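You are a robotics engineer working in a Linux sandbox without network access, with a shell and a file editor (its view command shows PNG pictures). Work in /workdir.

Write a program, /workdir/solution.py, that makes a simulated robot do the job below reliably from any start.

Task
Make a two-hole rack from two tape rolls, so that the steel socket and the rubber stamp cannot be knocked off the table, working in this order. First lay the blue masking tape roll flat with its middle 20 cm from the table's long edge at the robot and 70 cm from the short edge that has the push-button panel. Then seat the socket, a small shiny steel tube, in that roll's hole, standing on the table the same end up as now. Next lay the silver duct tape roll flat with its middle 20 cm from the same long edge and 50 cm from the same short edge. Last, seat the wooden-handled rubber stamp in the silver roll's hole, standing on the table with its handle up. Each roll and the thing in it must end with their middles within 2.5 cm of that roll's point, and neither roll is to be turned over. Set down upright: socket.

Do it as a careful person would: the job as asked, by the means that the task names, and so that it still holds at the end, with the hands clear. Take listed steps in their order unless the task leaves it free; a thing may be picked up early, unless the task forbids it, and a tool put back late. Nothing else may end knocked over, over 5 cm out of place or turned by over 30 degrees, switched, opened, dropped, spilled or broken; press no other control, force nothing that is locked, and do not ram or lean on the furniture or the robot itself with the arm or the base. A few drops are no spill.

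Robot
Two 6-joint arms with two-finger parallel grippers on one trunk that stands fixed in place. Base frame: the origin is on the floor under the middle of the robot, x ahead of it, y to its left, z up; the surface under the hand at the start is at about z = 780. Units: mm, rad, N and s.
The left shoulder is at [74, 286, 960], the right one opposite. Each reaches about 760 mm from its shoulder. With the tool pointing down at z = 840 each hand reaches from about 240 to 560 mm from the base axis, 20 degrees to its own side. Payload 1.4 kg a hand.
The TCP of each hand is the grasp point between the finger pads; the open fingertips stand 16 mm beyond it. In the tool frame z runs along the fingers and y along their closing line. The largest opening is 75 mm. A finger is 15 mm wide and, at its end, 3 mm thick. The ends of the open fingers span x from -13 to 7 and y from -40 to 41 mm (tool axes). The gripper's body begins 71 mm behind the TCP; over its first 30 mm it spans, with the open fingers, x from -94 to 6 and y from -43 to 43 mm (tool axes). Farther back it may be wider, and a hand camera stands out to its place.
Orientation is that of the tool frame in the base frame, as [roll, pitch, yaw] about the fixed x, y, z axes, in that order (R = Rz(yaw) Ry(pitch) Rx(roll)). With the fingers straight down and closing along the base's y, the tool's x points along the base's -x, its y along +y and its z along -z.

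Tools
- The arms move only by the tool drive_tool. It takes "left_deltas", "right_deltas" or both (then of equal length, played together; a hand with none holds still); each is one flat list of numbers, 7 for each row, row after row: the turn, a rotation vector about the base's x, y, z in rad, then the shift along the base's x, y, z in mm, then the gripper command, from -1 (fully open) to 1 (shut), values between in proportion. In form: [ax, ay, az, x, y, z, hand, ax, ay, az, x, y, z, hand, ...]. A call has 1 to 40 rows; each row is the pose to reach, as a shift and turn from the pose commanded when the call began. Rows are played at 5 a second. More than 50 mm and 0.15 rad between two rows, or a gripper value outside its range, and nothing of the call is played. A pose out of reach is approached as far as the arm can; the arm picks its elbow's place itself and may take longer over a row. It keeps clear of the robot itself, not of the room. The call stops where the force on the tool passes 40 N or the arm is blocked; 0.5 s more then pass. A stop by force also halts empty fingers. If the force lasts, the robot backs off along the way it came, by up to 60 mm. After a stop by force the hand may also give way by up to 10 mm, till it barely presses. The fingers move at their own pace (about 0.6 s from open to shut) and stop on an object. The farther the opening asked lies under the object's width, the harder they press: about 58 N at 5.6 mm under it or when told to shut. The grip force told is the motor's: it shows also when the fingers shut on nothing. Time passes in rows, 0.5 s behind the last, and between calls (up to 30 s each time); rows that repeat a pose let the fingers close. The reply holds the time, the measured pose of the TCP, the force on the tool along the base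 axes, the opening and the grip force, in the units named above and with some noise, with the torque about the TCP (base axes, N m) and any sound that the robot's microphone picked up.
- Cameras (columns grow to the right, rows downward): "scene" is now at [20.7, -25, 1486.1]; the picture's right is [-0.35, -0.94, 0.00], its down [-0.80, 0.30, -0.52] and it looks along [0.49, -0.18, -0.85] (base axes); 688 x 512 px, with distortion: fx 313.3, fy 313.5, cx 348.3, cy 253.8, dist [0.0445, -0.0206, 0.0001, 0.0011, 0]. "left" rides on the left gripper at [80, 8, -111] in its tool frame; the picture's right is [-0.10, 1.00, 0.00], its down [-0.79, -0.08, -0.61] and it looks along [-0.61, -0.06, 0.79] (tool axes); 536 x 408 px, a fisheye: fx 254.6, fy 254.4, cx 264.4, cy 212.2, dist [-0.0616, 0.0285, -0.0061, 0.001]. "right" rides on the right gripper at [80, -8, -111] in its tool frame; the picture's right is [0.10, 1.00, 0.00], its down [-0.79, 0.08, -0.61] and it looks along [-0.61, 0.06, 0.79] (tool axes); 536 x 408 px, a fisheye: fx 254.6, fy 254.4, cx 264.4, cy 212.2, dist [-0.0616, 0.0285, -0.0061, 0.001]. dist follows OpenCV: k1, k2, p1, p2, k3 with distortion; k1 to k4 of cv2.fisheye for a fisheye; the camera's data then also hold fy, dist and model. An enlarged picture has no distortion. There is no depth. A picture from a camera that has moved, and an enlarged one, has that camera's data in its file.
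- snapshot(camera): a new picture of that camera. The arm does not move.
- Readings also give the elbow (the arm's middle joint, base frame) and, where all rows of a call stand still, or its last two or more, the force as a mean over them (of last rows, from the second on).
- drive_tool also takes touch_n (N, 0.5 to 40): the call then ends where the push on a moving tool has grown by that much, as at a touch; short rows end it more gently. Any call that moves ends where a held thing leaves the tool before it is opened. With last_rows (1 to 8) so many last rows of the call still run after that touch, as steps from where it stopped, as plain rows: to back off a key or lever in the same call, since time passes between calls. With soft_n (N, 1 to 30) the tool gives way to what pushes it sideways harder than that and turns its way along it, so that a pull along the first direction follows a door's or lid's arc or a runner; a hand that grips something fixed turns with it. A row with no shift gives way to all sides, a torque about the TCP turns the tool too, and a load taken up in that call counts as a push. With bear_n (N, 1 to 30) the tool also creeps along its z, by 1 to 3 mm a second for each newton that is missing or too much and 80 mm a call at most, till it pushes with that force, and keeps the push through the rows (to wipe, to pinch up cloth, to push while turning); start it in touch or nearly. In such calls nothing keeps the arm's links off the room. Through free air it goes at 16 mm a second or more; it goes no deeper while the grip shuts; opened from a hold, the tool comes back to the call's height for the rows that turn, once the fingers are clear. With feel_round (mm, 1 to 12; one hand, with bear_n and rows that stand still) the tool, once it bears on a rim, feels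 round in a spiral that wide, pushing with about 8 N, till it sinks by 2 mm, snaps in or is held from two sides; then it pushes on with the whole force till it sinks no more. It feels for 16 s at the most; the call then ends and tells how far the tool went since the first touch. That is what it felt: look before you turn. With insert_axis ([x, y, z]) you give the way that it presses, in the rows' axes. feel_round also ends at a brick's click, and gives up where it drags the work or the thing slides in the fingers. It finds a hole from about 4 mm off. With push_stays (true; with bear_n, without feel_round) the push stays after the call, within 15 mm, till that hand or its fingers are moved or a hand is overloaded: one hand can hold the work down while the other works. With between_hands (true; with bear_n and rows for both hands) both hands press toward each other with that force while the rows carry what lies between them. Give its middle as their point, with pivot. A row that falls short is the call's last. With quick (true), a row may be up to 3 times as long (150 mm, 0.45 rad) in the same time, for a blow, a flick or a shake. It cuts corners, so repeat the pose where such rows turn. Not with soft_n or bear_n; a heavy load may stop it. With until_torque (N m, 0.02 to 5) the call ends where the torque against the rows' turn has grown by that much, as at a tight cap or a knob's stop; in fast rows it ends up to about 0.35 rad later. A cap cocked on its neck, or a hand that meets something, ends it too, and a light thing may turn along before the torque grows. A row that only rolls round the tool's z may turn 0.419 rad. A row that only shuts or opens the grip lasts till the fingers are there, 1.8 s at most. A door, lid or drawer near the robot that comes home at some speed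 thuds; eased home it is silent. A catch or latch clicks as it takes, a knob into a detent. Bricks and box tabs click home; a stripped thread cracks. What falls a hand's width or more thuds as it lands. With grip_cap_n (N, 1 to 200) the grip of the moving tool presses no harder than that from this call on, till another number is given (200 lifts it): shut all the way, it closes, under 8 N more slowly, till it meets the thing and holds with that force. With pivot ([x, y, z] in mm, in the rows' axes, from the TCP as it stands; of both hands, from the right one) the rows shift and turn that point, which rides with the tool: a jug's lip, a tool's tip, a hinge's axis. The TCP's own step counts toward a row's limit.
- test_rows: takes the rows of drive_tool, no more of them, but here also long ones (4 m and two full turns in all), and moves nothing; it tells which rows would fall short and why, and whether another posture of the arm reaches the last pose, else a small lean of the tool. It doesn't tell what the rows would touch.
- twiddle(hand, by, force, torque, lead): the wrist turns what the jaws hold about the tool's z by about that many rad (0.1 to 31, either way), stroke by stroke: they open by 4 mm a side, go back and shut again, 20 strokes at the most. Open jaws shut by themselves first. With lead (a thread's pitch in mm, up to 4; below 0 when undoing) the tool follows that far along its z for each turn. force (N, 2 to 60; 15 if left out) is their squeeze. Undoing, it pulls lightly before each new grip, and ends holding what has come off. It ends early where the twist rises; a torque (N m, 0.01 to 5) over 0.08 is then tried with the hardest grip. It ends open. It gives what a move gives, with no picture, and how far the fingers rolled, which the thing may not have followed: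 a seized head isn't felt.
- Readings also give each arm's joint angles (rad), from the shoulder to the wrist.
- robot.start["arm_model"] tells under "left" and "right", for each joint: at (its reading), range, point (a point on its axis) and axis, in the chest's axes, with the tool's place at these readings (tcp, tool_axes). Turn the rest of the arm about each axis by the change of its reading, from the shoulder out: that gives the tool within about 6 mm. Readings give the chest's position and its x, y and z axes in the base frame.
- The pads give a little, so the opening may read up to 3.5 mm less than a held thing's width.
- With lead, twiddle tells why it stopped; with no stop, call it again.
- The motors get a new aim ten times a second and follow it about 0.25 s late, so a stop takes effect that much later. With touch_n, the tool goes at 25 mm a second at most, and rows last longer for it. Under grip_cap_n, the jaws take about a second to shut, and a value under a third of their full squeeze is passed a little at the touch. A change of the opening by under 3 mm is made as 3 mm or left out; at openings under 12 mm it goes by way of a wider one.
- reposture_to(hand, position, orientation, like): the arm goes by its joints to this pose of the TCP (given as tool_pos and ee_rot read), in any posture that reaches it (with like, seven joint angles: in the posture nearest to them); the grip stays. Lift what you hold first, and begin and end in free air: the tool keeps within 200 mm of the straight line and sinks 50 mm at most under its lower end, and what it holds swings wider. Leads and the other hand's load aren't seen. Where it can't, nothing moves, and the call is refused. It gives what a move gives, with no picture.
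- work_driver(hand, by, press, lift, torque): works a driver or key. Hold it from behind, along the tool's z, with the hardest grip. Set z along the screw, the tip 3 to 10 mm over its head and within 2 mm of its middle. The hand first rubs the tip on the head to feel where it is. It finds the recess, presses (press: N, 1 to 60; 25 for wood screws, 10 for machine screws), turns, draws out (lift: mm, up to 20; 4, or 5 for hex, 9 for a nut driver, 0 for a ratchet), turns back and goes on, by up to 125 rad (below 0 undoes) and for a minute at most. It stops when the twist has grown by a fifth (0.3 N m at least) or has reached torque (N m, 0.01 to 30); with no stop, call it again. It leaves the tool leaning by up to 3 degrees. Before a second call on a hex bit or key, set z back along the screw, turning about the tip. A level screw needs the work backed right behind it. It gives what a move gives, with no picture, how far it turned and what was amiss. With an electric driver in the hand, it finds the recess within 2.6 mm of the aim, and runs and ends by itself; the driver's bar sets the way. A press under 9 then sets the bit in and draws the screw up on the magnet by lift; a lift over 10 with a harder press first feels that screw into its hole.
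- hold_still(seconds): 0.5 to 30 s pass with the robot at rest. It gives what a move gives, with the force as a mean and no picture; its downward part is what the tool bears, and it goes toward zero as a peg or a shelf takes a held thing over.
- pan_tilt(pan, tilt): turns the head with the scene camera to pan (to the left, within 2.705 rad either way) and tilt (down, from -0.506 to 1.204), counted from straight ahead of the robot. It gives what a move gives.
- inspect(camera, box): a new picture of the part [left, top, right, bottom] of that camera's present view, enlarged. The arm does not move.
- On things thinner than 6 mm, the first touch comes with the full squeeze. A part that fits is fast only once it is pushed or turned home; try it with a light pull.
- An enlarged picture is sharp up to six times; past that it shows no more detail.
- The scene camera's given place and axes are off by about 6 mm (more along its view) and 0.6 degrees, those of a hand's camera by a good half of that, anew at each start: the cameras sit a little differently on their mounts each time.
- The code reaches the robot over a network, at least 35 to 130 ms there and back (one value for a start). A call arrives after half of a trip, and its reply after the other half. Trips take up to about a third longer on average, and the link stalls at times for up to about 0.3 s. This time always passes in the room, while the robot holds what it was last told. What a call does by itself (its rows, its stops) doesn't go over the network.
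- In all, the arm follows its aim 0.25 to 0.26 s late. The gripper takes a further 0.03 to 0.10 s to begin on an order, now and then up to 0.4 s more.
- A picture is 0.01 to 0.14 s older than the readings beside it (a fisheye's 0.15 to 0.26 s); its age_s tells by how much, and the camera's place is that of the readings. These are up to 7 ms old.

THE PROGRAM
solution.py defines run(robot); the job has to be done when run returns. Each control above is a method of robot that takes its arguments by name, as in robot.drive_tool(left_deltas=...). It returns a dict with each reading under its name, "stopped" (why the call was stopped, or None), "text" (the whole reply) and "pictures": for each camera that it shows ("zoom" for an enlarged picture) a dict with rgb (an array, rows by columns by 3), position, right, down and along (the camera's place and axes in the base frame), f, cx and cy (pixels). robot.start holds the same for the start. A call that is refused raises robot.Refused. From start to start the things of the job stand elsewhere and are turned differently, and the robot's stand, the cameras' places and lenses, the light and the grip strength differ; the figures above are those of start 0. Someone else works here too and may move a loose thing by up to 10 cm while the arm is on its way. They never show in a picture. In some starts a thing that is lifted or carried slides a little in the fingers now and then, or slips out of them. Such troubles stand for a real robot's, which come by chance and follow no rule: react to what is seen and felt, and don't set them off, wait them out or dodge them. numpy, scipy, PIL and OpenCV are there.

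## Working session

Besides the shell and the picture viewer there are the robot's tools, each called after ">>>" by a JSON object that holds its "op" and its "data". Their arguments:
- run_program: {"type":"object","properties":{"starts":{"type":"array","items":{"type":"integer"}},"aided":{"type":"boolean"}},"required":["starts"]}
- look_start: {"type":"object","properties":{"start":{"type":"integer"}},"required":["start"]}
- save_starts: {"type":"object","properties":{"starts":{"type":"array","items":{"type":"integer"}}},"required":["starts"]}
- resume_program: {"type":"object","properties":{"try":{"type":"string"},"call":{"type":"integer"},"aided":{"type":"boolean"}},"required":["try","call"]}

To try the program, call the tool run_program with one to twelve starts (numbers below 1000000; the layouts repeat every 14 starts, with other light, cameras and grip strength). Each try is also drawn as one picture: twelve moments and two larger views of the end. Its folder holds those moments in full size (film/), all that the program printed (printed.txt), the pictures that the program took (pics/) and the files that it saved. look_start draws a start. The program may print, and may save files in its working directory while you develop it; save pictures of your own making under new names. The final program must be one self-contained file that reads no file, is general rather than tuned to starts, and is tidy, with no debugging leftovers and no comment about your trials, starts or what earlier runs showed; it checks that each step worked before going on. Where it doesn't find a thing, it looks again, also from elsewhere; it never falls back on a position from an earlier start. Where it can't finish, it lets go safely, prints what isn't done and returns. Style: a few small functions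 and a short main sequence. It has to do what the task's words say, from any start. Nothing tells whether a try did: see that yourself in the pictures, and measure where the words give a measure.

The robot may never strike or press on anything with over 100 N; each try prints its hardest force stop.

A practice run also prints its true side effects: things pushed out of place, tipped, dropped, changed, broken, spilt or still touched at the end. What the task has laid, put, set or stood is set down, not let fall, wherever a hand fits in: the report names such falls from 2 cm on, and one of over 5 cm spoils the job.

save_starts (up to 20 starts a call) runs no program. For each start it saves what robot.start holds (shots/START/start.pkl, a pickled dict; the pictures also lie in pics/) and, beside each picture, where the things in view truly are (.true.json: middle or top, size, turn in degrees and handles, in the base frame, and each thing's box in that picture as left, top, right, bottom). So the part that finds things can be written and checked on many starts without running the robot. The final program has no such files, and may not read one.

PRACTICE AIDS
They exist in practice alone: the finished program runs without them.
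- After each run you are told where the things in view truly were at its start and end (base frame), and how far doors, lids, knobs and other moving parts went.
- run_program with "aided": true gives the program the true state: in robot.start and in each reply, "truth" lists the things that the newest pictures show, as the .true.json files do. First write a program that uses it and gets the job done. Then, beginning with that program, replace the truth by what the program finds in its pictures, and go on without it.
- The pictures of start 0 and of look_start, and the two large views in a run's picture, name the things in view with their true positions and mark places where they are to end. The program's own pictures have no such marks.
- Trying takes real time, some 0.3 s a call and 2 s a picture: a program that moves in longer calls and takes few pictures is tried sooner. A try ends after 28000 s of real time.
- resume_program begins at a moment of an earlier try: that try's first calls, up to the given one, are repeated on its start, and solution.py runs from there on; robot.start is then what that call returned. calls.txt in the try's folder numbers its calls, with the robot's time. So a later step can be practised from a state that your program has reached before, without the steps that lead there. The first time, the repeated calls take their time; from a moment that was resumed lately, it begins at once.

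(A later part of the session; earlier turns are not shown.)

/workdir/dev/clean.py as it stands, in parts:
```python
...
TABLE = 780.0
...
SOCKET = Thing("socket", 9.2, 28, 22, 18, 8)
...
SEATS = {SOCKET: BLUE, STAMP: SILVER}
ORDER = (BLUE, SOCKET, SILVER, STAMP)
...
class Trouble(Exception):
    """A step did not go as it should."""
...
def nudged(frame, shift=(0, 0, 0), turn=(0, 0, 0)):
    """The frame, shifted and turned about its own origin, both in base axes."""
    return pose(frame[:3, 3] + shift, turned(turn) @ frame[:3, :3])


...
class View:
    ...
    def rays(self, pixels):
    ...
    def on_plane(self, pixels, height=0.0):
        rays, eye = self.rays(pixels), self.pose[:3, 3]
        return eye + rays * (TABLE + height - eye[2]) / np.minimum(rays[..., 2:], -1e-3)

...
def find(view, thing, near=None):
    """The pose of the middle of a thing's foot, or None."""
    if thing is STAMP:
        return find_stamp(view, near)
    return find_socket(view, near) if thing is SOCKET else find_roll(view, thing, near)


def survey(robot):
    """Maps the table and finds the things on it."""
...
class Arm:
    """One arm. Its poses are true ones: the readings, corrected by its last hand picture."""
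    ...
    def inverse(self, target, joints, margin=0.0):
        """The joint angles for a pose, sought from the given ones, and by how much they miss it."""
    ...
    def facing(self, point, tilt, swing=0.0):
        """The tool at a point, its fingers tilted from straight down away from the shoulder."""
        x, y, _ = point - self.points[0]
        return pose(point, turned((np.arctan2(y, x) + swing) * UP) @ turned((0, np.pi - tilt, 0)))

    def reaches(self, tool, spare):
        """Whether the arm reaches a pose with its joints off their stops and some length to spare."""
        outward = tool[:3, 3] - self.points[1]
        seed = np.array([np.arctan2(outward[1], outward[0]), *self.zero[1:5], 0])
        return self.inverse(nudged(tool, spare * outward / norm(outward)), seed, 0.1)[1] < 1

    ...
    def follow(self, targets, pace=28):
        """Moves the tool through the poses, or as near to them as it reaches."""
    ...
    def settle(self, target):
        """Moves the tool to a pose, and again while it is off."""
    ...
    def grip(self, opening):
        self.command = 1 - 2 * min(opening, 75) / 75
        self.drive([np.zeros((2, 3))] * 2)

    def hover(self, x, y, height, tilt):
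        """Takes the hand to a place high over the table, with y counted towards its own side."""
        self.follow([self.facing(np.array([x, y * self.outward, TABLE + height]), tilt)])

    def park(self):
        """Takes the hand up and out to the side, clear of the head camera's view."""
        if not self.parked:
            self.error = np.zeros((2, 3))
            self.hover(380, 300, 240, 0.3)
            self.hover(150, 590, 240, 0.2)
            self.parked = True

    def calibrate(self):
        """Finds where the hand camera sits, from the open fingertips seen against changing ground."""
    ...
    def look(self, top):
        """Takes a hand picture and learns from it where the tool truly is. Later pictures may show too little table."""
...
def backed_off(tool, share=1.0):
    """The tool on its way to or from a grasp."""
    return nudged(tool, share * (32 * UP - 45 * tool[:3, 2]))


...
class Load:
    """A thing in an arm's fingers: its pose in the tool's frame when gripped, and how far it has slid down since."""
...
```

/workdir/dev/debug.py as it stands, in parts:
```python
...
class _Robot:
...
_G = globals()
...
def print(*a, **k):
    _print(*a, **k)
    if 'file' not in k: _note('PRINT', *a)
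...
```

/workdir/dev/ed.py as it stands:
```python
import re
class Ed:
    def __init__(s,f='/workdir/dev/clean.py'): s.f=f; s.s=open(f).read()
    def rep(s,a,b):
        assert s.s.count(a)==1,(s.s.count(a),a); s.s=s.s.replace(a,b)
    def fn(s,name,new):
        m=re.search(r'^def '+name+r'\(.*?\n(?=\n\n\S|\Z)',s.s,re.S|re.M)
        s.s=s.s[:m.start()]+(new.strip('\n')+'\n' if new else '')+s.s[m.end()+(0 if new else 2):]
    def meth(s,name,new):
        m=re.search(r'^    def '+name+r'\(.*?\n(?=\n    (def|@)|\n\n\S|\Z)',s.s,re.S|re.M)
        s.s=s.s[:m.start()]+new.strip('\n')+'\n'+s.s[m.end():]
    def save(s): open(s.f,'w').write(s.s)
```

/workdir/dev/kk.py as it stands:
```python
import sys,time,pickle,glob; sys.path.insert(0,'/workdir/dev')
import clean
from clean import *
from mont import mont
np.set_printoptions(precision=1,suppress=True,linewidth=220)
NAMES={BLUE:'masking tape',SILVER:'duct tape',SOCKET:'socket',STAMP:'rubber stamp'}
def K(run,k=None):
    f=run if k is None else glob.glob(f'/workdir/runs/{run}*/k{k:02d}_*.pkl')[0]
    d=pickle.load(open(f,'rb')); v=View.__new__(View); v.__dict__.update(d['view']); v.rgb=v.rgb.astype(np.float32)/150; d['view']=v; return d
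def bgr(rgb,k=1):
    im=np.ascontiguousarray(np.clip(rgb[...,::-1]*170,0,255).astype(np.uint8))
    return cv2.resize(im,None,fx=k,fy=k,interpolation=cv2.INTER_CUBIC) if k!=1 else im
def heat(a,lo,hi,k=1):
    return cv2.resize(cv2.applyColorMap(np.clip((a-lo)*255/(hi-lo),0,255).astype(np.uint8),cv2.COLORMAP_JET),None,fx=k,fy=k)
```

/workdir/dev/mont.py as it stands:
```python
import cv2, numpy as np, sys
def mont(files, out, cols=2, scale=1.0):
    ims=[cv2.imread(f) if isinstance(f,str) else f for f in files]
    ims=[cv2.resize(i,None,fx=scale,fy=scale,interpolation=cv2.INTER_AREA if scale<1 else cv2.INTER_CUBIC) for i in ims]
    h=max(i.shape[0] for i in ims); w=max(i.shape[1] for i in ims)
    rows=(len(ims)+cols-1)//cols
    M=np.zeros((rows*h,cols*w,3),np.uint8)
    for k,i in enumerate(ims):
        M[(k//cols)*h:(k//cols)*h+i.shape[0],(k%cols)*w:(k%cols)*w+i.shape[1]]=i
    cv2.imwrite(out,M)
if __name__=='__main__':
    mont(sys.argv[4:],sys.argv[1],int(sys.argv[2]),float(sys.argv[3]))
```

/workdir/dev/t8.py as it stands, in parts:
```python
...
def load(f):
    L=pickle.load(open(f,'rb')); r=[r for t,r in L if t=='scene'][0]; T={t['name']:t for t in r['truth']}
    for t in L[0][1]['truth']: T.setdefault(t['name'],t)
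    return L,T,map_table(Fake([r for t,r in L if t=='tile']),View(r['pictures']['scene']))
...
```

```bash
cd /workdir/dev; python3 - <<'E'
from ed import Ed
e=Ed()
e.rep('''    def project(self, points):
''','''    @property
    def pixels(self):
        return np.dstack(np.meshgrid(*map(np.arange, self.size)))

    def project(self, points):
''')
e.rep("ground = view.on_plane(np.dstack(np.meshgrid(*map(np.arange, view.size))))","ground = view.on_plane(view.pixels)")
e.fn('search','''
def search(arms, top, thing):
    """Looks for a thing with the hand cameras, from places all over the table."""
    for arm in arms:
        for x, y in ((330, 330), (520, 330), (520, 180), (500, 40), (330, 90)):
            arm.hover(x, y, 175, 0.1)
            view = arm.look(top)
            view.rgb[view.rays(view.pixels)[..., 2] > -0.65] = 0  # what lies far off is too blurred to tell apart
            place = find(view, thing)
            if place is not None:
                break
        arm.park()
        if place is not None:
            return place
    raise Trouble(f"the {thing.name} is nowhere to be seen")
''')
e.fn('refind','''
def refind(view, thing, foot, within=12):
    place = find(view, thing, foot)
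    if place is None or norm(place[:3, 3] - foot) > within:
        raise Trouble(f"the {thing.name} is not where it was seen")
    return place
''')
e.fn('take','''
def take(arm, scene, thing, grasp):
    """Grips a thing, looking for it twice more on the way."""
    place = mapped = scene.places[thing]
    arm.grip(thing.grip_width + 30)
    arm.follow([backed_off(grasp, 2.6), backed_off(grasp, 1.2)])
    for share, within in ((0.5, 12), (0, 7)):
        place = refind(arm.look(scene.top), thing, place[:3, 3], within)
        arm.settle(backed_off(nudged(grasp, (place - mapped)[:3, 3]), share))
    arm.grip(0)
    swung = None if thing in SEATS else find(arm.look(scene.top), thing, place[:3, 3])  # gripping may swing a roll
    return Load(arm, thing, place if swung is None else swung)
''')
e.save()
E
cd ..; cat > dev/hook_search.py <<'E'

_survey = survey
_find = find
def run(robot):
    robot = _Robot(robot)
    arms = [Arm(robot, side) for side in ("left", "right")]
    for arm in arms:
        arm.calibrate(); arm.park()
    scene = survey(robot)
    def spy(view, thing, near=None):
        for t in ORDER:
            p = _find.__closure__ and None
        return None
    _G['find'] = spy
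    try: search(arms, scene.top, SOCKET)
    except Trouble as t: print(t)
E
cat dev/clean.py dev/debug.py dev/hook_search.py > solution.py; python3 -c "import solution"
```

```text
(no output)
```

>>> {"op": "run_program", "data": {"starts": [0,1,2,4,5,6,8,9,30,32], "aided": true}}

```text
start 0: the program ran to its end; ended at 110 s after 46 calls; force stops 0; side effects: none; picture: runs/017_start0/film.png
truly, at the start (base frame, mm): masking tape middle [338.0, -340.0, 792.0], turned -30.0 degrees; white table front strip top [385.0, -350.0, 780.0], turned -90.0 degrees; socket middle [293.0, -210.0, 794.0], turned -99.0 degrees; duct tape middle [346.0, 151.0, 804.0], turned 148.0 degrees; rubber stamp middle [681.0, -128.0, 819.0], turned -90.0 degrees; white box middle [610.0, -369.0, 837.0], turned -86.0 degrees; kitchen scale tare button middle [584.0, 175.0, 799.0], slid to -0.0 (shut 0.0, open 2.0)
truly, at the end (base frame, mm): masking tape middle [338.0, -340.0, 792.0], turned -30.0 degrees; white table front strip top [385.0, -350.0, 780.0], turned -90.0 degrees; socket middle [293.0, -210.0, 794.0], turned -99.0 degrees; duct tape middle [346.0, 151.0, 804.0], turned 148.0 degrees; rubber stamp middle [681.0, -128.0, 819.0], turned -90.0 degrees
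truly, parts that move: kitchen scale tare button slides from 0 (shut) to 2 (open) mm: -0 at the start, -0 to -0 on the way, -0 at the end; belt start button slides from 0 (shut) to 4 (open) mm: -0 at the start, -0 to -0 on the way, -0 at the end; belt stop button slides from 0 (shut) to 4 (open) mm: -0 at the start, -0 to -0 on the way, -0 at the end; belt reset button slides from 0 (shut) to 4 (open) mm: -0 at the start, -0 to -0 on the way, -0 at the end; belt direction switch turns from 0 (shut) to 90 (open) degrees: 0 at the start, 0 to 0 on the way, 0 at the end; emergency stop button slides from 0 (shut) to 6 (open) mm: 0 at the start, 0 to 0 on the way, 0 at the end
the socket is nowhere to be seen

start 1: the program ran to its end; ended at 113 s after 46 calls; force stops 0; side effects: none; picture: runs/017_start1/film.png
truly, at the start (base frame, mm): masking tape middle [459.0, -308.0, 792.0], turned 114.0 degrees; white table front strip top [435.0, -300.0, 780.0], turned -90.0 degrees; socket middle [365.0, -52.0, 794.0], turned 9.0 degrees; duct tape middle [535.0, 117.0, 804.0], turned -92.0 degrees; rubber stamp middle [679.0, -192.0, 819.0], turned -90.0 degrees
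truly, at the end (base frame, mm): masking tape middle [459.0, -308.0, 792.0], turned 114.0 degrees; white table front strip top [435.0, -300.0, 780.0], turned -90.0 degrees; socket middle [365.0, -52.0, 794.0], turned 9.0 degrees; duct tape middle [535.0, 117.0, 804.0], turned -92.0 degrees; rubber stamp middle [679.0, -192.0, 819.0], turned -90.0 degrees
truly, parts that move: kitchen scale tare button slides from 0 (shut) to 2 (open) mm: -0 at the start, -0 to -0 on the way, -0 at the end; belt start button slides from 0 (shut) to 4 (open) mm: -0 at the start, -0 to -0 on the way, -0 at the end; belt stop button slides from 0 (shut) to 4 (open) mm: -0 at the start, -0 to -0 on the way, -0 at the end; belt reset button slides from 0 (shut) to 4 (open) mm: -0 at the start, -0 to -0 on the way, -0 at the end; belt direction switch turns from 0 (shut) to 90 (open) degrees: 0 at the start, 0 to 0 on the way, 0 at the end
the socket is nowhere to be seen

start 2: the program ran to its end; ended at 106 s after 46 calls; force stops 0; side effects: none; picture: runs/017_start2/film.png
truly, at the start (base frame, mm): masking tape middle [361.0, -100.0, 792.0], turned 110.0 degrees; white table front strip top [385.0, -300.0, 780.0], turned -90.0 degrees; socket middle [326.0, 15.0, 794.0], turned -157.0 degrees; duct tape middle [353.0, 147.0, 804.0], turned 64.0 degrees; rubber stamp middle [612.0, -8.0, 819.0], turned -90.0 degrees; white box middle [610.0, -204.0, 837.0], turned -86.0 degrees; kitchen scale middle [670.0, 280.0, 789.0], turned -90.0 degrees
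truly, at the end (base frame, mm): masking tape middle [361.0, -100.0, 792.0], turned 110.0 degrees; white table front strip top [385.0, -300.0, 780.0], turned -90.0 degrees; socket middle [326.0, 15.0, 794.0], turned -157.0 degrees; duct tape middle [353.0, 147.0, 804.0], turned 64.0 degrees; rubber stamp middle [612.0, -8.0, 819.0], turned -90.0 degrees
truly, parts that move: belt start button slides from 0 (shut) to 4 (open) mm: -0 at the start, -0 to -0 on the way, -0 at the end; kitchen scale tare button slides from 0 (shut) to 2 (open) mm: -0 at the start, -0 to -0 on the way, -0 at the end; belt stop button slides from 0 (shut) to 4 (open) mm: -0 at the start, -0 to -0 on the way, -0 at the end; belt reset button slides from 0 (shut) to 4 (open) mm: -0 at the start, -0 to -0 on the way, -0 at the end; belt direction switch turns from 0 (shut) to 90 (open) degrees: 0 at the start, 0 to 0 on the way, 0 at the end; emergency stop button slides from 0 (shut) to 6 (open) mm: 0 at the start, 0 to 0 on the way, 0 at the end
the socket is nowhere to be seen

start 4: the program ran to its end; ended at 112 s after 46 calls; force stops 0; side effects: none; picture: runs/017_start4/film.png
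truly, at the start (base frame, mm): masking tape middle [458.0, -267.0, 792.0], turned 114.0 degrees; white table front strip top [485.0, -300.0, 780.0], turned -90.0 degrees; socket middle [515.0, 144.0, 794.0], turned -14.0 degrees; duct tape middle [482.0, 289.0, 804.0], turned 112.0 degrees; rubber stamp middle [681.0, 82.0, 819.0], turned -90.0 degrees; kitchen scale tare button middle [684.0, 225.0, 799.0], slid to -0.0 (shut 0.0, open 2.0)
truly, at the end (base frame, mm): masking tape middle [458.0, -267.0, 792.0], turned 114.0 degrees; white table front strip top [485.0, -300.0, 780.0], turned -90.0 degrees; socket middle [515.0, 144.0, 794.0], turned -14.0 degrees; duct tape middle [482.0, 289.0, 804.0], turned 112.0 degrees; rubber stamp middle [681.0, 82.0, 819.0], turned -90.0 degrees
truly, parts that move: kitchen scale tare button slides from 0 (shut) to 2 (open) mm: -0 at the start, -0 to -0 on the way, -0 at the end; belt start button slides from 0 (shut) to 4 (open) mm: -0 at the start, -0 to -0 on the way, -0 at the end; belt stop button slides from 0 (shut) to 4 (open) mm: -0 at the start, -0 to -0 on the way, -0 at the end; belt reset button slides from 0 (shut) to 4 (open) mm: -0 at the start, -0 to -0 on the way, -0 at the end
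the socket is nowhere to be seen

start 5: the program ran to its end; ended at 109 s after 46 calls; force stops 0; side effects: none; picture: runs/017_start5/film.png
truly, at the start (base frame, mm): masking tape middle [507.0, -202.0, 792.0], turned 17.0 degrees; white table front strip top [485.0, -350.0, 780.0], turned -90.0 degrees; socket middle [488.0, -62.0, 794.0], turned -61.0 degrees; duct tape middle [461.0, 192.0, 804.0], turned 130.0 degrees; rubber stamp middle [697.0, -33.0, 819.0], turned -90.0 degrees
truly, at the end (base frame, mm): masking tape middle [507.0, -202.0, 792.0], turned 17.0 degrees; white table front strip top [485.0, -350.0, 780.0], turned -90.0 degrees; socket middle [488.0, -62.0, 794.0], turned -61.0 degrees; duct tape middle [461.0, 192.0, 804.0], turned 130.0 degrees; rubber stamp middle [697.0, -33.0, 819.0], turned -90.0 degrees
truly, parts that move: kitchen scale tare button slides from 0 (shut) to 2 (open) mm: -0 at the start, -0 to -0 on the way, -0 at the end; belt start button slides from 0 (shut) to 4 (open) mm: -0 at the start, -0 to -0 on the way, -0 at the end; belt stop button slides from 0 (shut) to 4 (open) mm: -0 at the start, -0 to -0 on the way, -0 at the end; belt reset button slides from 0 (shut) to 4 (open) mm: -0 at the start, -0 to -0 on the way, -0 at the end
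the socket is nowhere to be seen

start 6: the program ran to its end; ended at 106 s after 46 calls; force stops 0; side effects: none; picture: runs/017_start6/film.png
truly, at the start (base frame, mm): masking tape middle [417.0, 0.0, 792.0], turned -79.0 degrees; white table front strip top [485.0, -250.0, 780.0], turned -90.0 degrees; socket middle [560.0, 140.0, 794.0], turned -127.0 degrees; duct tape middle [469.0, 311.0, 804.0], turned 65.0 degrees; rubber stamp middle [628.0, 243.0, 819.0], turned -90.0 degrees
truly, at the end (base frame, mm): masking tape middle [417.0, 0.0, 792.0], turned -79.0 degrees; white table front strip top [485.0, -250.0, 780.0], turned -90.0 degrees; socket middle [560.0, 140.0, 794.0], turned -127.0 degrees; duct tape middle [469.0, 311.0, 804.0], turned 65.0 degrees; rubber stamp middle [628.0, 243.0, 819.0], turned -90.0 degrees
truly, parts that move: kitchen scale tare button slides from 0 (shut) to 2 (open) mm: -0 at the start, -0 to -0 on the way, -0 at the end; belt start button slides from 0 (shut) to 4 (open) mm: -0 at the start, -0 to -0 on the way, -0 at the end; belt stop button slides from 0 (shut) to 4 (open) mm: -0 at the start, -0 to -0 on the way, -0 at the end; belt reset button slides from 0 (shut) to 4 (open) mm: -0 at the start, -0 to -0 on the way, -0 at the end
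the socket is nowhere to be seen

start 8: the program ran to its end; ended at 111 s after 46 calls; force stops 0; side effects: none; picture: runs/017_start8/film.png
truly, at the start (base frame, mm): masking tape middle [482.0, -258.0, 792.0], turned 112.0 degrees; white table front strip top [435.0, -350.0, 780.0], turned -90.0 degrees; socket middle [333.0, -87.0, 794.0], turned 131.0 degrees; duct tape middle [419.0, 164.0, 804.0], turned -179.0 degrees; rubber stamp middle [672.0, -120.0, 819.0], turned -90.0 degrees
truly, at the end (base frame, mm): masking tape middle [482.0, -258.0, 792.0], turned 112.0 degrees; white table front strip top [435.0, -350.0, 780.0], turned -90.0 degrees; socket middle [333.0, -87.0, 794.0], turned 131.0 degrees; duct tape middle [419.0, 164.0, 804.0], turned -179.0 degrees; rubber stamp middle [672.0, -120.0, 819.0], turned -90.0 degrees
truly, parts that move: belt start button slides from 0 (shut) to 4 (open) mm: -0 at the start, -0 to -0 on the way, -0 at the end; kitchen scale tare button slides from 0 (shut) to 2 (open) mm: -0 at the start, -0 to -0 on the way, -0 at the end; belt stop button slides from 0 (shut) to 4 (open) mm: -0 at the start, -0 to -0 on the way, -0 at the end; belt reset button slides from 0 (shut) to 4 (open) mm: -0 at the start, -0 to -0 on the way, -0 at the end; belt direction switch turns from 0 (shut) to 90 (open) degrees: 0 at the start, 0 to 0 on the way, 0 at the end; emergency stop button slides from 0 (shut) to 6 (open) mm: 0 at the start, 0 to 0 on the way, 0 at the end
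the socket is nowhere to be seen

start 9: the program ran to its end; ended at 89 s after 39 calls; force stops 1, the hardest at 40 N; side effects: none; picture: runs/017_start9/film.png
truly, at the start (base frame, mm): masking tape middle [350.0, -243.0, 792.0], turned 114.0 degrees; white table front strip top [385.0, -250.0, 780.0], turned -90.0 degrees; socket middle [388.0, 97.0, 794.0], turned 157.0 degrees; duct tape middle [420.0, 294.0, 804.0], turned -144.0 degrees; rubber stamp middle [669.0, 48.0, 819.0], turned -90.0 degrees; white box middle [610.0, -168.0, 837.0], turned -86.0 degrees
truly, at the end (base frame, mm): masking tape middle [350.0, -243.0, 792.0], turned 114.0 degrees; white table front strip top [385.0, -250.0, 780.0], turned -90.0 degrees; socket middle [388.0, 97.0, 794.0], turned 157.0 degrees; duct tape middle [420.0, 294.0, 804.0], turned -144.0 degrees; rubber stamp middle [669.0, 48.0, 819.0], turned -90.0 degrees; white box middle [610.0, -168.0, 837.0], turned -86.0 degrees; white box middle [630.0, -388.0, 837.0], turned -97.0 degrees; white box middle [780.0, -218.0, 837.0], turned -93.0 degrees
truly, parts that move: kitchen scale tare button slides from 0 (shut) to 2 (open) mm: -0 at the start, -0 to -0 on the way, -0 at the end; belt start button slides from 0 (shut) to 4 (open) mm: -0 at the start, -0 to -0 on the way, -0 at the end; belt stop button slides from 0 (shut) to 4 (open) mm: -0 at the start, -0 to -0 on the way, -0 at the end; belt reset button slides from 0 (shut) to 4 (open) mm: -0 at the start, -0 to -0 on the way, -0 at the end; belt direction switch turns from 0 (shut) to 90 (open) degrees: 0 at the start, 0 to 0 on the way, 0 at the end
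the right arm was stopped: stopped in row 6 (right hand): the force on the tool passed its limit at 40 N (the readings are from after the stop); the commanded pose is now the measured one

start 30: the program ran to its end; ended at 109 s after 46 calls; force stops 0; side effects: none; picture: runs/017_start30/film.png
truly, at the start (base frame, mm): masking tape middle [361.0, -100.0, 792.0], turned 110.0 degrees; white table front strip top [385.0, -300.0, 780.0], turned -90.0 degrees; socket middle [326.0, 15.0, 794.0], turned -157.0 degrees; duct tape middle [353.0, 147.0, 804.0], turned 64.0 degrees; rubber stamp middle [612.0, -8.0, 819.0], turned -90.0 degrees; white box middle [610.0, -204.0, 837.0], turned -86.0 degrees; kitchen scale tare button middle [584.0, 225.0, 799.0], slid to -0.0 (shut 0.0, open 2.0); kitchen scale middle [670.0, 280.0, 789.0], turned -90.0 degrees
truly, at the end (base frame, mm): masking tape middle [361.0, -100.0, 792.0], turned 110.0 degrees; white table front strip top [385.0, -300.0, 780.0], turned -90.0 degrees; socket middle [326.0, 15.0, 794.0], turned -157.0 degrees; duct tape middle [353.0, 147.0, 804.0], turned 64.0 degrees; rubber stamp middle [612.0, -8.0, 819.0], turned -90.0 degrees
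truly, parts that move: kitchen scale tare button slides from 0 (shut) to 2 (open) mm: -0 at the start, -0 to -0 on the way, -0 at the end; belt start button slides from 0 (shut) to 4 (open) mm: -0 at the start, -0 to -0 on the way, -0 at the end; belt stop button slides from 0 (shut) to 4 (open) mm: -0 at the start, -0 to -0 on the way, -0 at the end; belt reset button slides from 0 (shut) to 4 (open) mm: -0 at the start, -0 to -0 on the way, -0 at the end; belt direction switch turns from 0 (shut) to 90 (open) degrees: 0 at the start, 0 to 0 on the way, 0 at the end; emergency stop button slides from 0 (shut) to 6 (open) mm: 0 at the start, 0 to 0 on the way, 0 at the end
the socket is nowhere to be seen

start 32: the program ran to its end; ended at 109 s after 46 calls; force stops 0; side effects: none; picture: runs/017_start32/film.png
truly, at the start (base frame, mm): masking tape middle [458.0, -267.0, 792.0], turned 115.0 degrees; white table front strip top [485.0, -300.0, 780.0], turned -90.0 degrees; socket middle [515.0, 144.0, 794.0], turned -14.0 degrees; duct tape middle [482.0, 289.0, 804.0], turned 112.0 degrees; rubber stamp middle [681.0, 82.0, 819.0], turned -90.0 degrees
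truly, at the end (base frame, mm): masking tape middle [458.0, -267.0, 792.0], turned 115.0 degrees; white table front strip top [485.0, -300.0, 780.0], turned -90.0 degrees; socket middle [515.0, 144.0, 794.0], turned -14.0 degrees; duct tape middle [482.0, 289.0, 804.0], turned 112.0 degrees; rubber stamp middle [681.0, 82.0, 819.0], turned -90.0 degrees
truly, parts that move: kitchen scale tare button slides from 0 (shut) to 2 (open) mm: -0 at the start, -0 to -0 on the way, -0 at the end; belt start button slides from 0 (shut) to 4 (open) mm: -0 at the start, -0 to -0 on the way, -0 at the end; belt stop button slides from 0 (shut) to 4 (open) mm: -0 at the start, -0 to -0 on the way, -0 at the end; belt reset button slides from 0 (shut) to 4 (open) mm: -0 at the start, -0 to -0 on the way, -0 at the end
the socket is nowhere to be seen
```

```bash
cd /workdir; tail -12 runs/017_start9/notes.txt | cut -c1-330; tail -5 runs/017_start9/calls.txt | cut -c1-600
```

```text
[29 t=58]   follow left 1 [498.4  35.  960.8] tilt 20.4 head -31 off [-1.6 -5.   5.8] [ -7.3 -12.7  -0.5] F [-4.0, 2.1, -3.3] w 74.9 
[30 t=58] look k05 left [502.2  39.4 961.9] tilt 21.1 head -31 error [-13.3   3.6  -7.1] [ 3.1  0.6 -0.1] w 74.9 2.8s
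[31 t=64]   follow left 1 [308.6 103.4 947. ] tilt 1.3 head -37 off [-21.4  13.4  -8. ] [4.3 5.6 0.4] F [5.6, -3.6, 3.6] w 74.9 
[32 t=64] look k06 left [332.9  92.1 972.4] tilt 3.0 head -38 error [11.  -7.7 18.3] [ 0.6 -2.9 -0.8] w 74.9 2.9s
[33 t=70]   follow left 1 [ 378.8  301.6 1017.8] tilt 16.8 head 0 off [-1.2  1.6 -2.2] [0.2 0.4 0.2] F [3.0, -0.6, 2.6] w 74.9 
[34 t=74]   follow left 1 [ 148.6  591.5 1020.1] tilt 11.7 head 73 off [-1.4  1.5  0.1] [0.3 0.1 0.1] F [1.7, 2.0, 2.0] w 74.9 
[35 t=78]   follow right 1 [ 331.6 -327.7  954.3] tilt 5.8 head -6 off [ 1.6  2.3 -0.7] [ 0.4 -0.1 -0. ] F [3.0, -1.0, 1.8] w 74.9 
[36 t=78] look k07 right [ 321.6 -335.   955.7] tilt 1.2 head -6 error [-10.   -7.3   1.4] [0.1 4.6 0.3] w 74.9 3.1s
[37 t=84]   follow right 1 [ 551.9 -330.3  958.7] tilt 13.5 head -4 off [31.9 -0.3  3.7] [-0.4 -7.8 -0.5] F [-15.2, 0.8, -7.3] w 74.9 
[38 t=84] look k08 right [ 530.8 -331.   924.6] tilt 7.6 head -4 error [-31.1  -8.  -32.7] [-0.  10.5  0.4] w 74.9 3.2s
[39 t=89] STOP/SOUND drive_tool stopped in row 6 (right hand): the force on the tool passed its limit at 40 N (the readings are from after the stop); the commanded pose is now the measured one ["right joints allow a turn about the tool's z of: [2.094, -2.094]", 'stops so far: 1, the hardest at 40 N', 'stopped in row 6 (right han
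[39 t=89] PRINT the right arm was stopped: stopped in row 6 (right hand): the force on the tool passed its limit at 40 N (the readings are from after the stop); the commanded pose is now the measured one
35 77.7 s drive_tool
36 77.9 s snapshot
37 84.1 s drive_tool
38 84.3 s snapshot
39 89.3 s drive_tool
```

View /workdir/runs/017_start9/film.png

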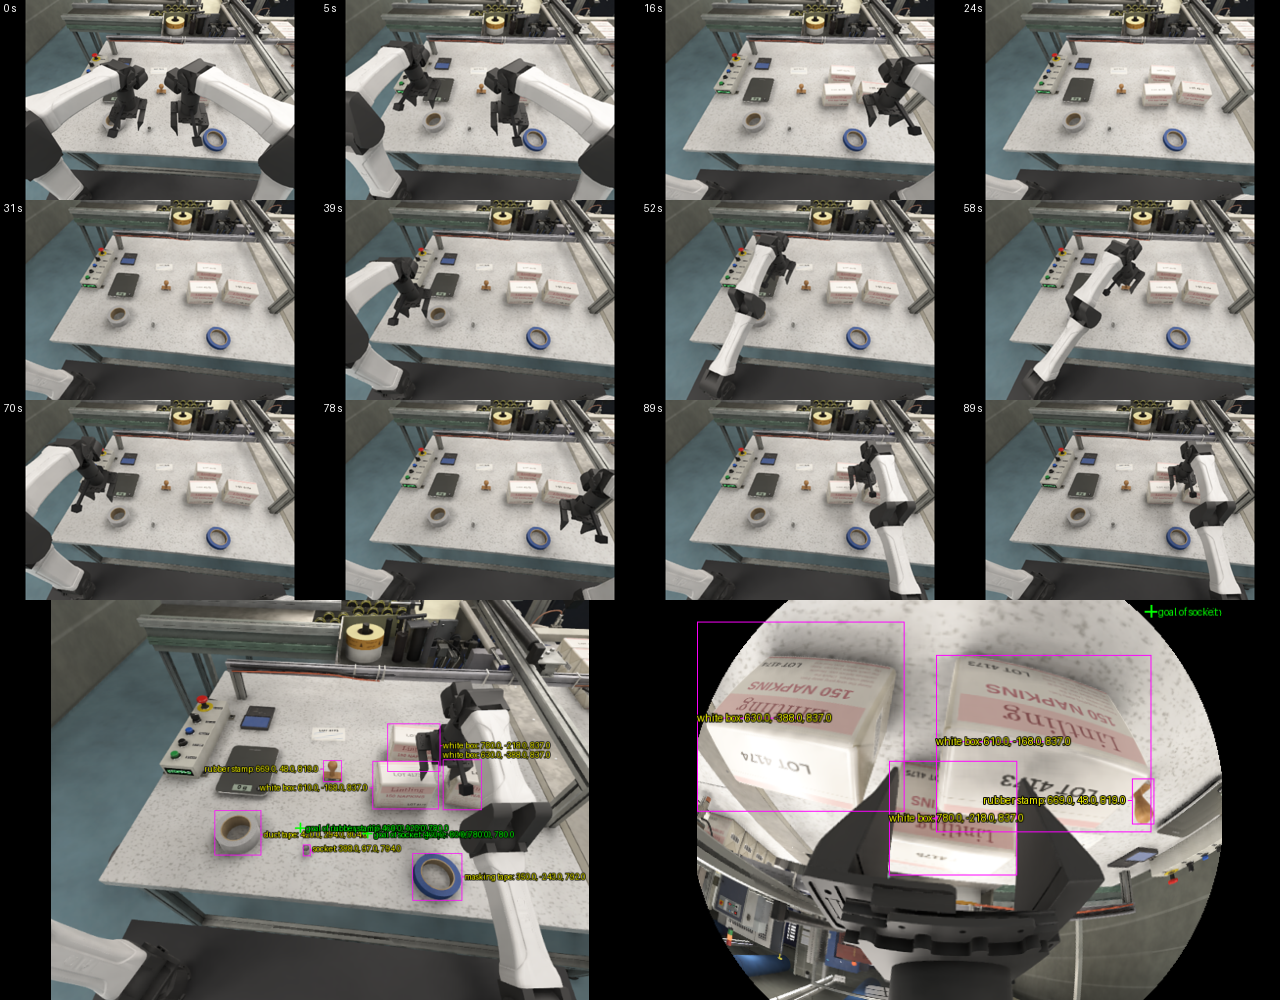

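```bash
cd /workdir; for s in 0 1 2 4 5 6 8 9 30 32; do echo $s; grep -E "^\[(25|26|27|28|37|38|39|40|41|42) " runs/017_start$s/notes.txt | grep -v STOP| cut -c1-170 | sed 's/tilt/t/; s/head/h/' | awk '{printf "   %s\n",$0}' | grep -E "follow|look" | sed -n '1,2p;5,8p'; done
```

```text
0
   [25 t=45]   follow left 1 [532.4 332.6 955.1] t 8.8 h 3 off [12.4  2.6  0.1] [ 0.3 -3.1 -0.5] F [-5.0, 0.3, -1.1] w 74.9 
   [26 t=45] look k03 left [532.2 330.3 954.1] t 9.0 h 3 error [ 2.4 14.3  3.8] [ 4.1 -0.1 -3.1] w 74.9 3.1s
   [37 t=83]   follow right 1 [ 573.5 -332.   959. ] t 23.1 h -5 off [53.5 -2.   4. ] [ -2.9 -17.1  -1.1] F [-2.3, -1.9, 1.9] w 74.9 
   [38 t=83] look k08 right [ 578.9 -331.4  981. ] t 25.3 h -5 error [ 7.2 14.7 21.5] [ 3.1 -6.6 -5.6] w 74.9 2.8s
   [39 t=88]   follow right 1 [ 543.3 -174.6  945.6] t 18.2 h 15 off [23.3  5.4 -9.4] [  1.6 -12.4   0.2] F [-7.2, -2.0, -2.2] w 74.9 
   [40 t=88] look k09 right [ 526.8 -172.8  922.2] t 15.0 h 14 error [-9.3 16.5 -1.9] [ 3.5 -3.3 -5.9] w 74.9 3.1s
1
   [25 t=47]   follow left 1 [553.2 332.  958.2] t 13.9 h 4 off [33.2  2.   3.2] [ 1.3 -8.   0.5] F [-1.8, 0.2, 1.6] w 75.0 
   [26 t=47] look k03 left [551.3 332.7 957.1] t 13.8 h 4 error [ 3.8 -6.9  1.3] [-2.3 -0.7  2.9] w 75.0 3.1s
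   [37 t=85]   follow right 1 [ 557.1 -333.9  944.1] t 15.6 h -5 off [ 37.1  -3.9 -10.9] [-0.7 -9.8 -0.9] F [0.7, -0.3, 1.0] w 75.0 
   [38 t=85] look k08 right [ 567.9 -339.5  969.7] t 19.9 h -4 error [ 12.6 -14.2  28.6] [ 2.7 -6.8  0.6] w 75.0 3.2s
   [39 t=91]   follow right 1 [ 577.6 -161.7  949.2] t 26.3 h 14 off [57.6 18.3 -5.8] [  6.4 -19.5  -0.5] F [0.3, 0.1, 0.2] w 75.0 
   [40 t=91] look k09 right [ 565.2 -160.2  922.5] t 20.8 h 14 error [  0.2 -12.7   1.9] [ 2.9 -0.9  0.8] w 75.0 3.2s
2
   [25 t=42]   follow left 1 [527.3 331.8 948.6] t 6.7 h 3 off [ 7.3  1.8 -6.4] [ 0.5 -0.9 -0.6] F [-11.4, -0.5, -4.8] w 74.9 
   [26 t=42] look k03 left [526.  329.5 944.7] t 6.4 h 3 error [-1.6 -0.7 -1.5] [ 1.6  2.6 -3.4] w 74.9 3.4s
   [37 t=79]   follow right 1 [ 560.5 -332.6  953.5] t 18.1 h -4 off [40.5 -2.6 -1.5] [  0.2 -12.4  -0.4] F [-3.3, -1.2, 0.3] w 74.9 
   [38 t=79] look k08 right [ 561.5 -334.8  955.1] t 17.7 h -4 error [-3.7 -4.   2.2] [-1.  -0.9  3.2] w 74.9 3.0s
   [39 t=84]   follow right 1 [ 560.6 -166.5  943.9] t 20.1 h 15 off [ 40.6  13.5 -11.1] [  4.5 -13.7   0.8] F [0.9, -0.3, 0.1] w 74.9 
   [40 t=84] look k09 right [ 561.7 -165.2  942.8] t 20.7 h 15 error [-2.6 -2.7  1.1] [-1.  -1.5  3.2] w 74.9 3.3s
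4
   [25 t=46]   follow left 1 [533.1 331.4 954.2] t 8.5 h 3 off [13.1  1.4 -0.8] [ 0.5 -2.8 -0.5] F [-10.4, 0.0, -4.2] w 75.1 
   [26 t=46] look k03 left [532.3 336.4 952.1] t 8.4 h 3 error [ 4.4 18.2 -2.2] [-2.2  1.8  2.7] w 75.1 3.1s
   [37 t=85]   follow right 1 [ 534.3 -333.4  949.5] t 8.4 h -3 off [14.3 -3.4 -5.5] [-0.5 -2.7  0.8] F [-11.9, 1.7, -6.7] w 75.1 
   [38 t=85] look k08 right [ 528.7 -331.3  944. ] t 7.4 h -3 error [ 4.  23.5 -9.7] [1.1 3.  6.7] w 75.1 3.2s
   [39 t=91]   follow right 1 [ 578.3 -159.   968.4] t 22.0 h 14 off [58.3 21.  13.4] [  5.8 -15.2  -0.7] F [-17.2, -5.1, -9.5] w 75.1 
   [40 t=91] look k09 right [ 574.1 -170.4  964.8] t 22.2 h 14 error [ -0.2  12.1 -13.3] [-2.1  2.2  6.4] w 75.1 2.9s
5
   [25 t=44]   follow left 1 [522.2 330.9 954. ] t 6.2 h 4 off [ 2.2  0.9 -1. ] [ 0.2 -0.5  0.5] F [-2.9, 0.2, -1.3] w 74.9 
   [26 t=44] look k03 left [522.4 330.7 951.6] t 6.5 h 4 error [3.2 2.2 2.4] [ 1.9  0.7 -1.3] w 74.9 3.3s
   [37 t=82]   follow right 1 [ 525.1 -331.8  954.3] t 7.2 h -3 off [ 5.1 -1.8 -0.7] [-0.3 -1.5  0.4] F [-13.5, 0.8, -3.7] w 74.9 
   [38 t=82] look k08 right [ 522.8 -331.8  950. ] t 6.6 h -3 error [-1.9  1.3 -3.4] [-0.3  2.7 -0.9] w 74.9 2.7s
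   [39 t=87]   follow right 1 [ 523.5 -177.3  945.6] t 8.9 h 15 off [ 3.5  2.7 -9.4] [ 0.7 -3.1  0.2] F [8.8, 1.6, 0.4] w 74.9 
   [40 t=87] look k09 right [ 529.5 -180.1  953.6] t 11.5 h 15 error [ 4.1 -1.5  4.6] [-0.2  0.1 -0.9] w 74.9 3.3s
6
   [25 t=42]   follow left 1 [565.6 330.8 951.7] t 17.0 h 3 off [45.6  0.8 -3.3] [  1.  -11.2  -0.7] F [-6.6, 0.1, -1.7] w 75.0 
   [26 t=42] look k03 left [554.3 326.5 929.8] t 13.4 h 4 error [-23.1   0.2 -18.6] [1.5 5.7 1.1] w 75.0 3.5s
   [37 t=80]   follow right 1 [ 559.7 -330.5  951.1] t 19.3 h -4 off [39.7 -0.5 -3.9] [ -1.2 -13.5   0.2] F [-0.2, 0.9, 1.8] w 75.0 
   [38 t=80] look k08 right [ 570.4 -330.5  971.3] t 22.1 h -4 error [-0.5 -2.7 24.6] [ 0.2 -4.9 -2.4] w 75.0 2.9s
   [39 t=86]   follow right 1 [ 565.  -167.6  945.1] t 22.5 h 15 off [45.  12.4 -9.9] [  3.6 -16.4   0.5] F [-3.2, -0.1, -1.6] w 75.0 
   [40 t=86] look k09 right [ 552.1 -164.5  923.9] t 19.2 h 15 error [-13.4   0.4   3.4] [ 1.  -1.2 -2.2] w 75.0 3.2s
8
   [25 t=47]   follow left 1 [567.1 333.5 946.2] t 19.2 h 4 off [47.1  3.5 -8.8] [  0.6 -13.5   0.3] F [3.3, 1.0, 1.0] w 75.0 
   [26 t=47] look k03 left [578.  335.1 970.5] t 23.5 h 4 error [10.   5.6 26.9] [ 1.8 -7.1 -1.4] w 75.0 2.8s
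   [37 t=84]   follow right 1 [ 554.7 -333.9  958. ] t 14.3 h -3 off [34.7 -3.9  3. ] [-1.2 -8.5  0.6] F [-12.1, 0.5, -4.6] w 75.0 
   [38 t=84] look k08 right [ 543.3 -334.8  941.6] t 11.0 h -3 error [-13.5   4.7 -16.2] [-0.2  5.1 -0.7] w 75.0 3.2s
   [39 t=90]   follow right 1 [ 539.1 -178.2  942.2] t 12.7 h 14 off [ 19.1   1.8 -12.8] [ 1.8 -6.7 -1. ] F [0.9, -0.1, -1.8] w 75.0 
   [40 t=90] look k09 right [ 547.4 -182.3  955. ] t 16.3 h 14 error [-5.2  0.6 -3.4] [-1.1  1.2 -0.5] w 75.0 3.1s
9
   [25 t=46]   follow left 1 [542.  332.5 950.6] t 12.0 h 4 off [22.   2.5 -4.4] [ 0.8 -6.3 -0.2] F [-9.6, -0.8, -5.2] w 74.9 
   [26 t=46] look k03 left [531.4 330.3 932.1] t 8.4 h 4 error [-21.9  -6.2 -17.2] [ 1.3  6.4 -0.3] w 74.9 3.2s
   [37 t=84]   follow right 1 [ 551.9 -330.3  958.7] t 13.5 h -4 off [31.9 -0.3  3.7] [-0.4 -7.8 -0.5] F [-15.2, 0.8, -7.3] w 74.9 
   [38 t=84] look k08 right [ 530.8 -331.   924.6] t 7.6 h -4 error [-31.1  -8.  -32.7] [-0.  10.5  0.4] w 74.9 3.2s
30
   [25 t=44]   follow left 1 [544.2 333.9 954.4] t 11.6 h 4 off [24.2  3.9 -0.6] [ 0.9 -5.8 -0.2] F [-9.2, -1.4, -4.4] w 74.9 
   [26 t=44] look k03 left [539.9 331.8 947.1] t 10.7 h 4 error [ -2.7 -11.9  -7.5] [ 1.8  2.4 -2.3] w 74.9 3.3s
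   [37 t=83]   follow right 1 [ 561.9 -332.8  952.8] t 16.1 h -4 off [41.9 -2.8 -2.2] [  0.3 -10.4  -0.3] F [4.9, -0.8, 0.7] w 74.9 
   [38 t=83] look k08 right [ 564.  -334.2  954.1] t 16.2 h -4 error [  5.4 -13.4   5.8] [-1.1 -0.9  4.3] w 74.9 2.6s
   [39 t=88]   follow right 1 [ 559.4 -210.6  957.8] t 16.8 h 10 off [ 39.4 -30.6   2.8] [  3.5 -10.5  -4.3] F [-3.2, -0.5, 0.9] w 74.9 
   [40 t=88] look k09 right [ 562.3 -209.2  958.2] t 16.9 h 10 error [  8.3 -12.    6.2] [-1.2 -1.   4.2] w 74.9 2.7s
32
   [25 t=43]   follow left 1 [520.4 333.1 955.3] t 6.3 h 3 off [0.4 3.1 0.3] [ 0.4 -0.5 -0.3] F [-10.0, 0.0, -3.8] w 74.9 
   [26 t=43] look k03 left [518.1 333.9 951.2] t 5.6 h 3 error [-3.3  3.5 -1.9] [-2.7  3.3  2.3] w 74.9 3.3s
   [37 t=81]   follow right 1 [ 552.3 -332.7  960.4] t 14.0 h -3 off [32.3 -2.7  5.4] [ 0.1 -8.3  0.4] F [-15.4, 0.4, -6.0] w 74.9 
   [38 t=81] look k08 right [ 536.9 -336.3  933.3] t 8.6 h -3 error [-21.1  -1.6 -22.9] [0.6 8.1 6.1] w 74.9 3.5s
   [39 t=86]   follow right 1 [ 537.5 -304.   927.9] t 7.8 h 0 off [  17.5 -124.   -27.1] [  0.1  -2.1 -14.3] F [-7.9, -0.5, -4.9] w 74.9 
   [40 t=86] look k09 right [ 551.1 -305.3  947.9] t 13.2 h 0 error [-7.5 -2.9 -2.9] [-0.3  2.8  6.1] w 74.9 3.3s
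```

```bash
cd /workdir; ls shots | head -3; cat > dev/t39.py <<'E'
from kk import *
import types
st=pickle.load(open('/workdir/shots/0/start.pkl','rb'))
arm=Arm(types.SimpleNamespace(start=st),'left')
np.set_printoptions(precision=2)
print(arm.limits.T)
for x,y,h,t in ((520,330,175,.1),(480,370,175,.3),(480,330,175,.2),(450,330,175,.1),(450,330,220,.1),(450,280,220,.1),(520,330,175,.4),(500,40,175,.1),(480,60,175,.3),(430,60,175,.3),(330,90,175,.1),(330,330,175,.1),(500,330,175,.3),(500,180,175,.3),(380,300,240,.3)):
    T=arm.facing(np.array([x,y,TABLE+h]),t); o=T[:3,3]-arm.points[1]
    j,m=arm.inverse(T,np.array([np.arctan2(o[1],o[0]),*arm.zero[1:5],0]))
    print(x,y,h,t,j,round(m,1),arm.reaches(T,5),arm.reaches(T,20),arm.reaches(T,40))
E
python3 dev/t39.py
```

```text
0
1
10
[[-2.58 -1.54  0.03 -1.54  0.03 -2.06]
 [ 3.02  2.06  3.05  1.54  3.11  2.06]]
520 330 175 0.1 [-0.06  1.14  0.13  1.54  1.57 -0.  ] 45.1 False False False
480 370 175 0.3 [-0.16  0.49  1.3   1.05  1.57 -0.  ] 0.0 True True True
480 330 175 0.2 [-0.07  0.58  1.16  1.2   1.57 -0.  ] 0.0 True True True
450 330 175 0.1 [-0.08  0.55  1.2   1.29  1.57 -0.  ] 0.0 True True True
450 330 220 0.1 [-0.08  0.59  0.97  1.49  1.57 -0.  ] 0.0 False False False
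450 280 220 0.1 [ 0.05  0.59  0.97  1.49  1.57 -0.  ] 0.0 False False False
520 330 175 0.4 [-0.06  0.54  1.24  0.96  1.57 -0.  ] 0.0 True True True
500 40 175 0.1 [0.53 1.22 0.03 1.54 1.57 0.  ] 41.7 False False False
480 60 175 0.3 [ 0.52  0.79  0.81  1.24  1.57 -0.  ] 0.0 True True False
430 60 175 0.3 [ 0.58  0.56  1.2   1.09  1.57 -0.  ] 0.0 True True True
330 90 175 0.1 [ 0.66  0.35  1.5   1.19  1.57 -0.  ] 0.0 True True True
330 330 175 0.1 [-0.11  0.08  1.83  1.13  1.57 -0.  ] 0.0 True True True
500 330 175 0.3 [-0.07  0.56  1.2   1.08  1.57 -0.  ] 0.0 True True True
500 180 175 0.3 [ 0.27  0.63  1.08  1.13  1.57 -0.  ] 0.0 True True True
380 300 240 0.3 [ 0.    0.08  1.57  1.19  1.57 -0.  ] 0.0 True True True
```

```bash
cd /workdir; cat > dev/t40.py <<'E'
from kk import *
from multiprocessing import Pool
def one(run):
    cv2.setNumThreads(1)
    P=K(glob.glob(run+'/k01_survey.pkl')[0])['places']; out=[run[14:]]
    for cut in CUTS:
        for t in ORDER:
            row=[]
            for f in sorted(glob.glob(run+'/k*_look.pkl'))[:10]:
                v=K(f)['view']; v.rgb[v.rays(v.pixels)[...,2]>-cut]=0
                p=find(v,t); row.append('   .' if p is None else '%4.0f'%norm(p[:3,3]-P[t.name][:3,3]))
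            out.append(f'  {cut} {t.name[:6]}'+''.join(row))
    return '\n'.join(out)
CUTS=[float(c) for c in sys.argv[2:]]
if __name__=='__main__':
    with Pool(2) as p:
        for s in p.map(one,sorted(glob.glob(f'/workdir/runs/{sys.argv[1]}_*'))): print(s)
E
timeout 570 python3 dev/t40.py 017 0.6
```

```text
017_start0
  0.6 blue m   .   .   .   .   .   0   .   .   .   .
  0.6 socket   . 484 480   .  34   0   .   .   .   .
  0.6 silver   1   .   .   .   1   .   .   .   .   .
  0.6 rubber   .   .   .   .   .   .   2   3   4   .
017_start1
  0.6 blue m   .   .   .   .   .   0   .   .   .   0
  0.6 socket   .   .   1   0   .   2   .   .   .   1
  0.6 silver   .   0   0   0   .   .   .   .   .   .
  0.6 rubber   .   .   .   .   .   .   1   1   2   .
017_start2
  0.6 blue m   .   .   .   0   .   1   .   .   .   0
  0.6 socket  34 330   .   .   1   .   .   .   1   1
  0.6 silver   0   .   .   .   0   .   .   .   .   .
  0.6 rubber   .   .   2   1   .   .   .   1   2   .
017_start30
  0.6 blue m   .   .   .   1   .   1   .   .   .   0
  0.6 socket  35 330 499   1  17   .   .   .   .   1
  0.6 silver   0   .   .   .   1   .   .   .   .   .
  0.6 rubber   .   .   3   1   .   .   .   1   1   .
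017_start32
  0.6 blue m   .   .   .   .   .   0   0   0   .   0
  0.6 socket  33  24   1   1   1   .   .   .   1   2
  0.6 silver   1   0   0   .   1   .   .   .   .   .
  0.6 rubber   .   .   2   1   .   .   .   .   .   .
017_start4
  0.6 blue m   .   .   .   .   .   .   1   .   .   0
  0.6 socket  32  23   0   1   1   .   .   .   .   .
  0.6 silver   0   1   2   .   1   .   .   .   .   .
  0.6 rubber   .   .   3   .   .   .   .   .   .   .
017_start5
  0.6 blue m   .   .   .   .   .   .   0   0   0   1
  0.6 socket   .   .  29   1  31   .   1   0   0   .
  0.6 silver   1   0   0   1   0   .   .   .   .   .
  0.6 rubber   .   .   .   .   .   .   .   .   .   .
017_start6
  0.6 blue m   .   .   1   0   1   .   .   2   1   1
  0.6 socket   .   0   1   0   2   .   .   .  32   .
  0.6 silver   1   0   0   .   1   .   .   .   .   .
  0.6 rubber   .   1   1   1   1   .   .   .   .   .
017_start8
  0.6 blue m   .   .   .   .   .   .   0   1   .   1
  0.6 socket   .   .   .   .   .   0   .   .   .   0
  0.6 silver   0   .   .   .   0   .   .   .   .   .
  0.6 rubber   .   .   .   .   .   .   .   2   4   .
017_start9
  0.6 blue m   .   .   .   .   .   0   .
  0.6 socket   1 262   .   .   1   .   .
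  0.6 silver   0   .   .   .   1   .   .
  0.6 rubber   .   .   1   1   .   .   .
```

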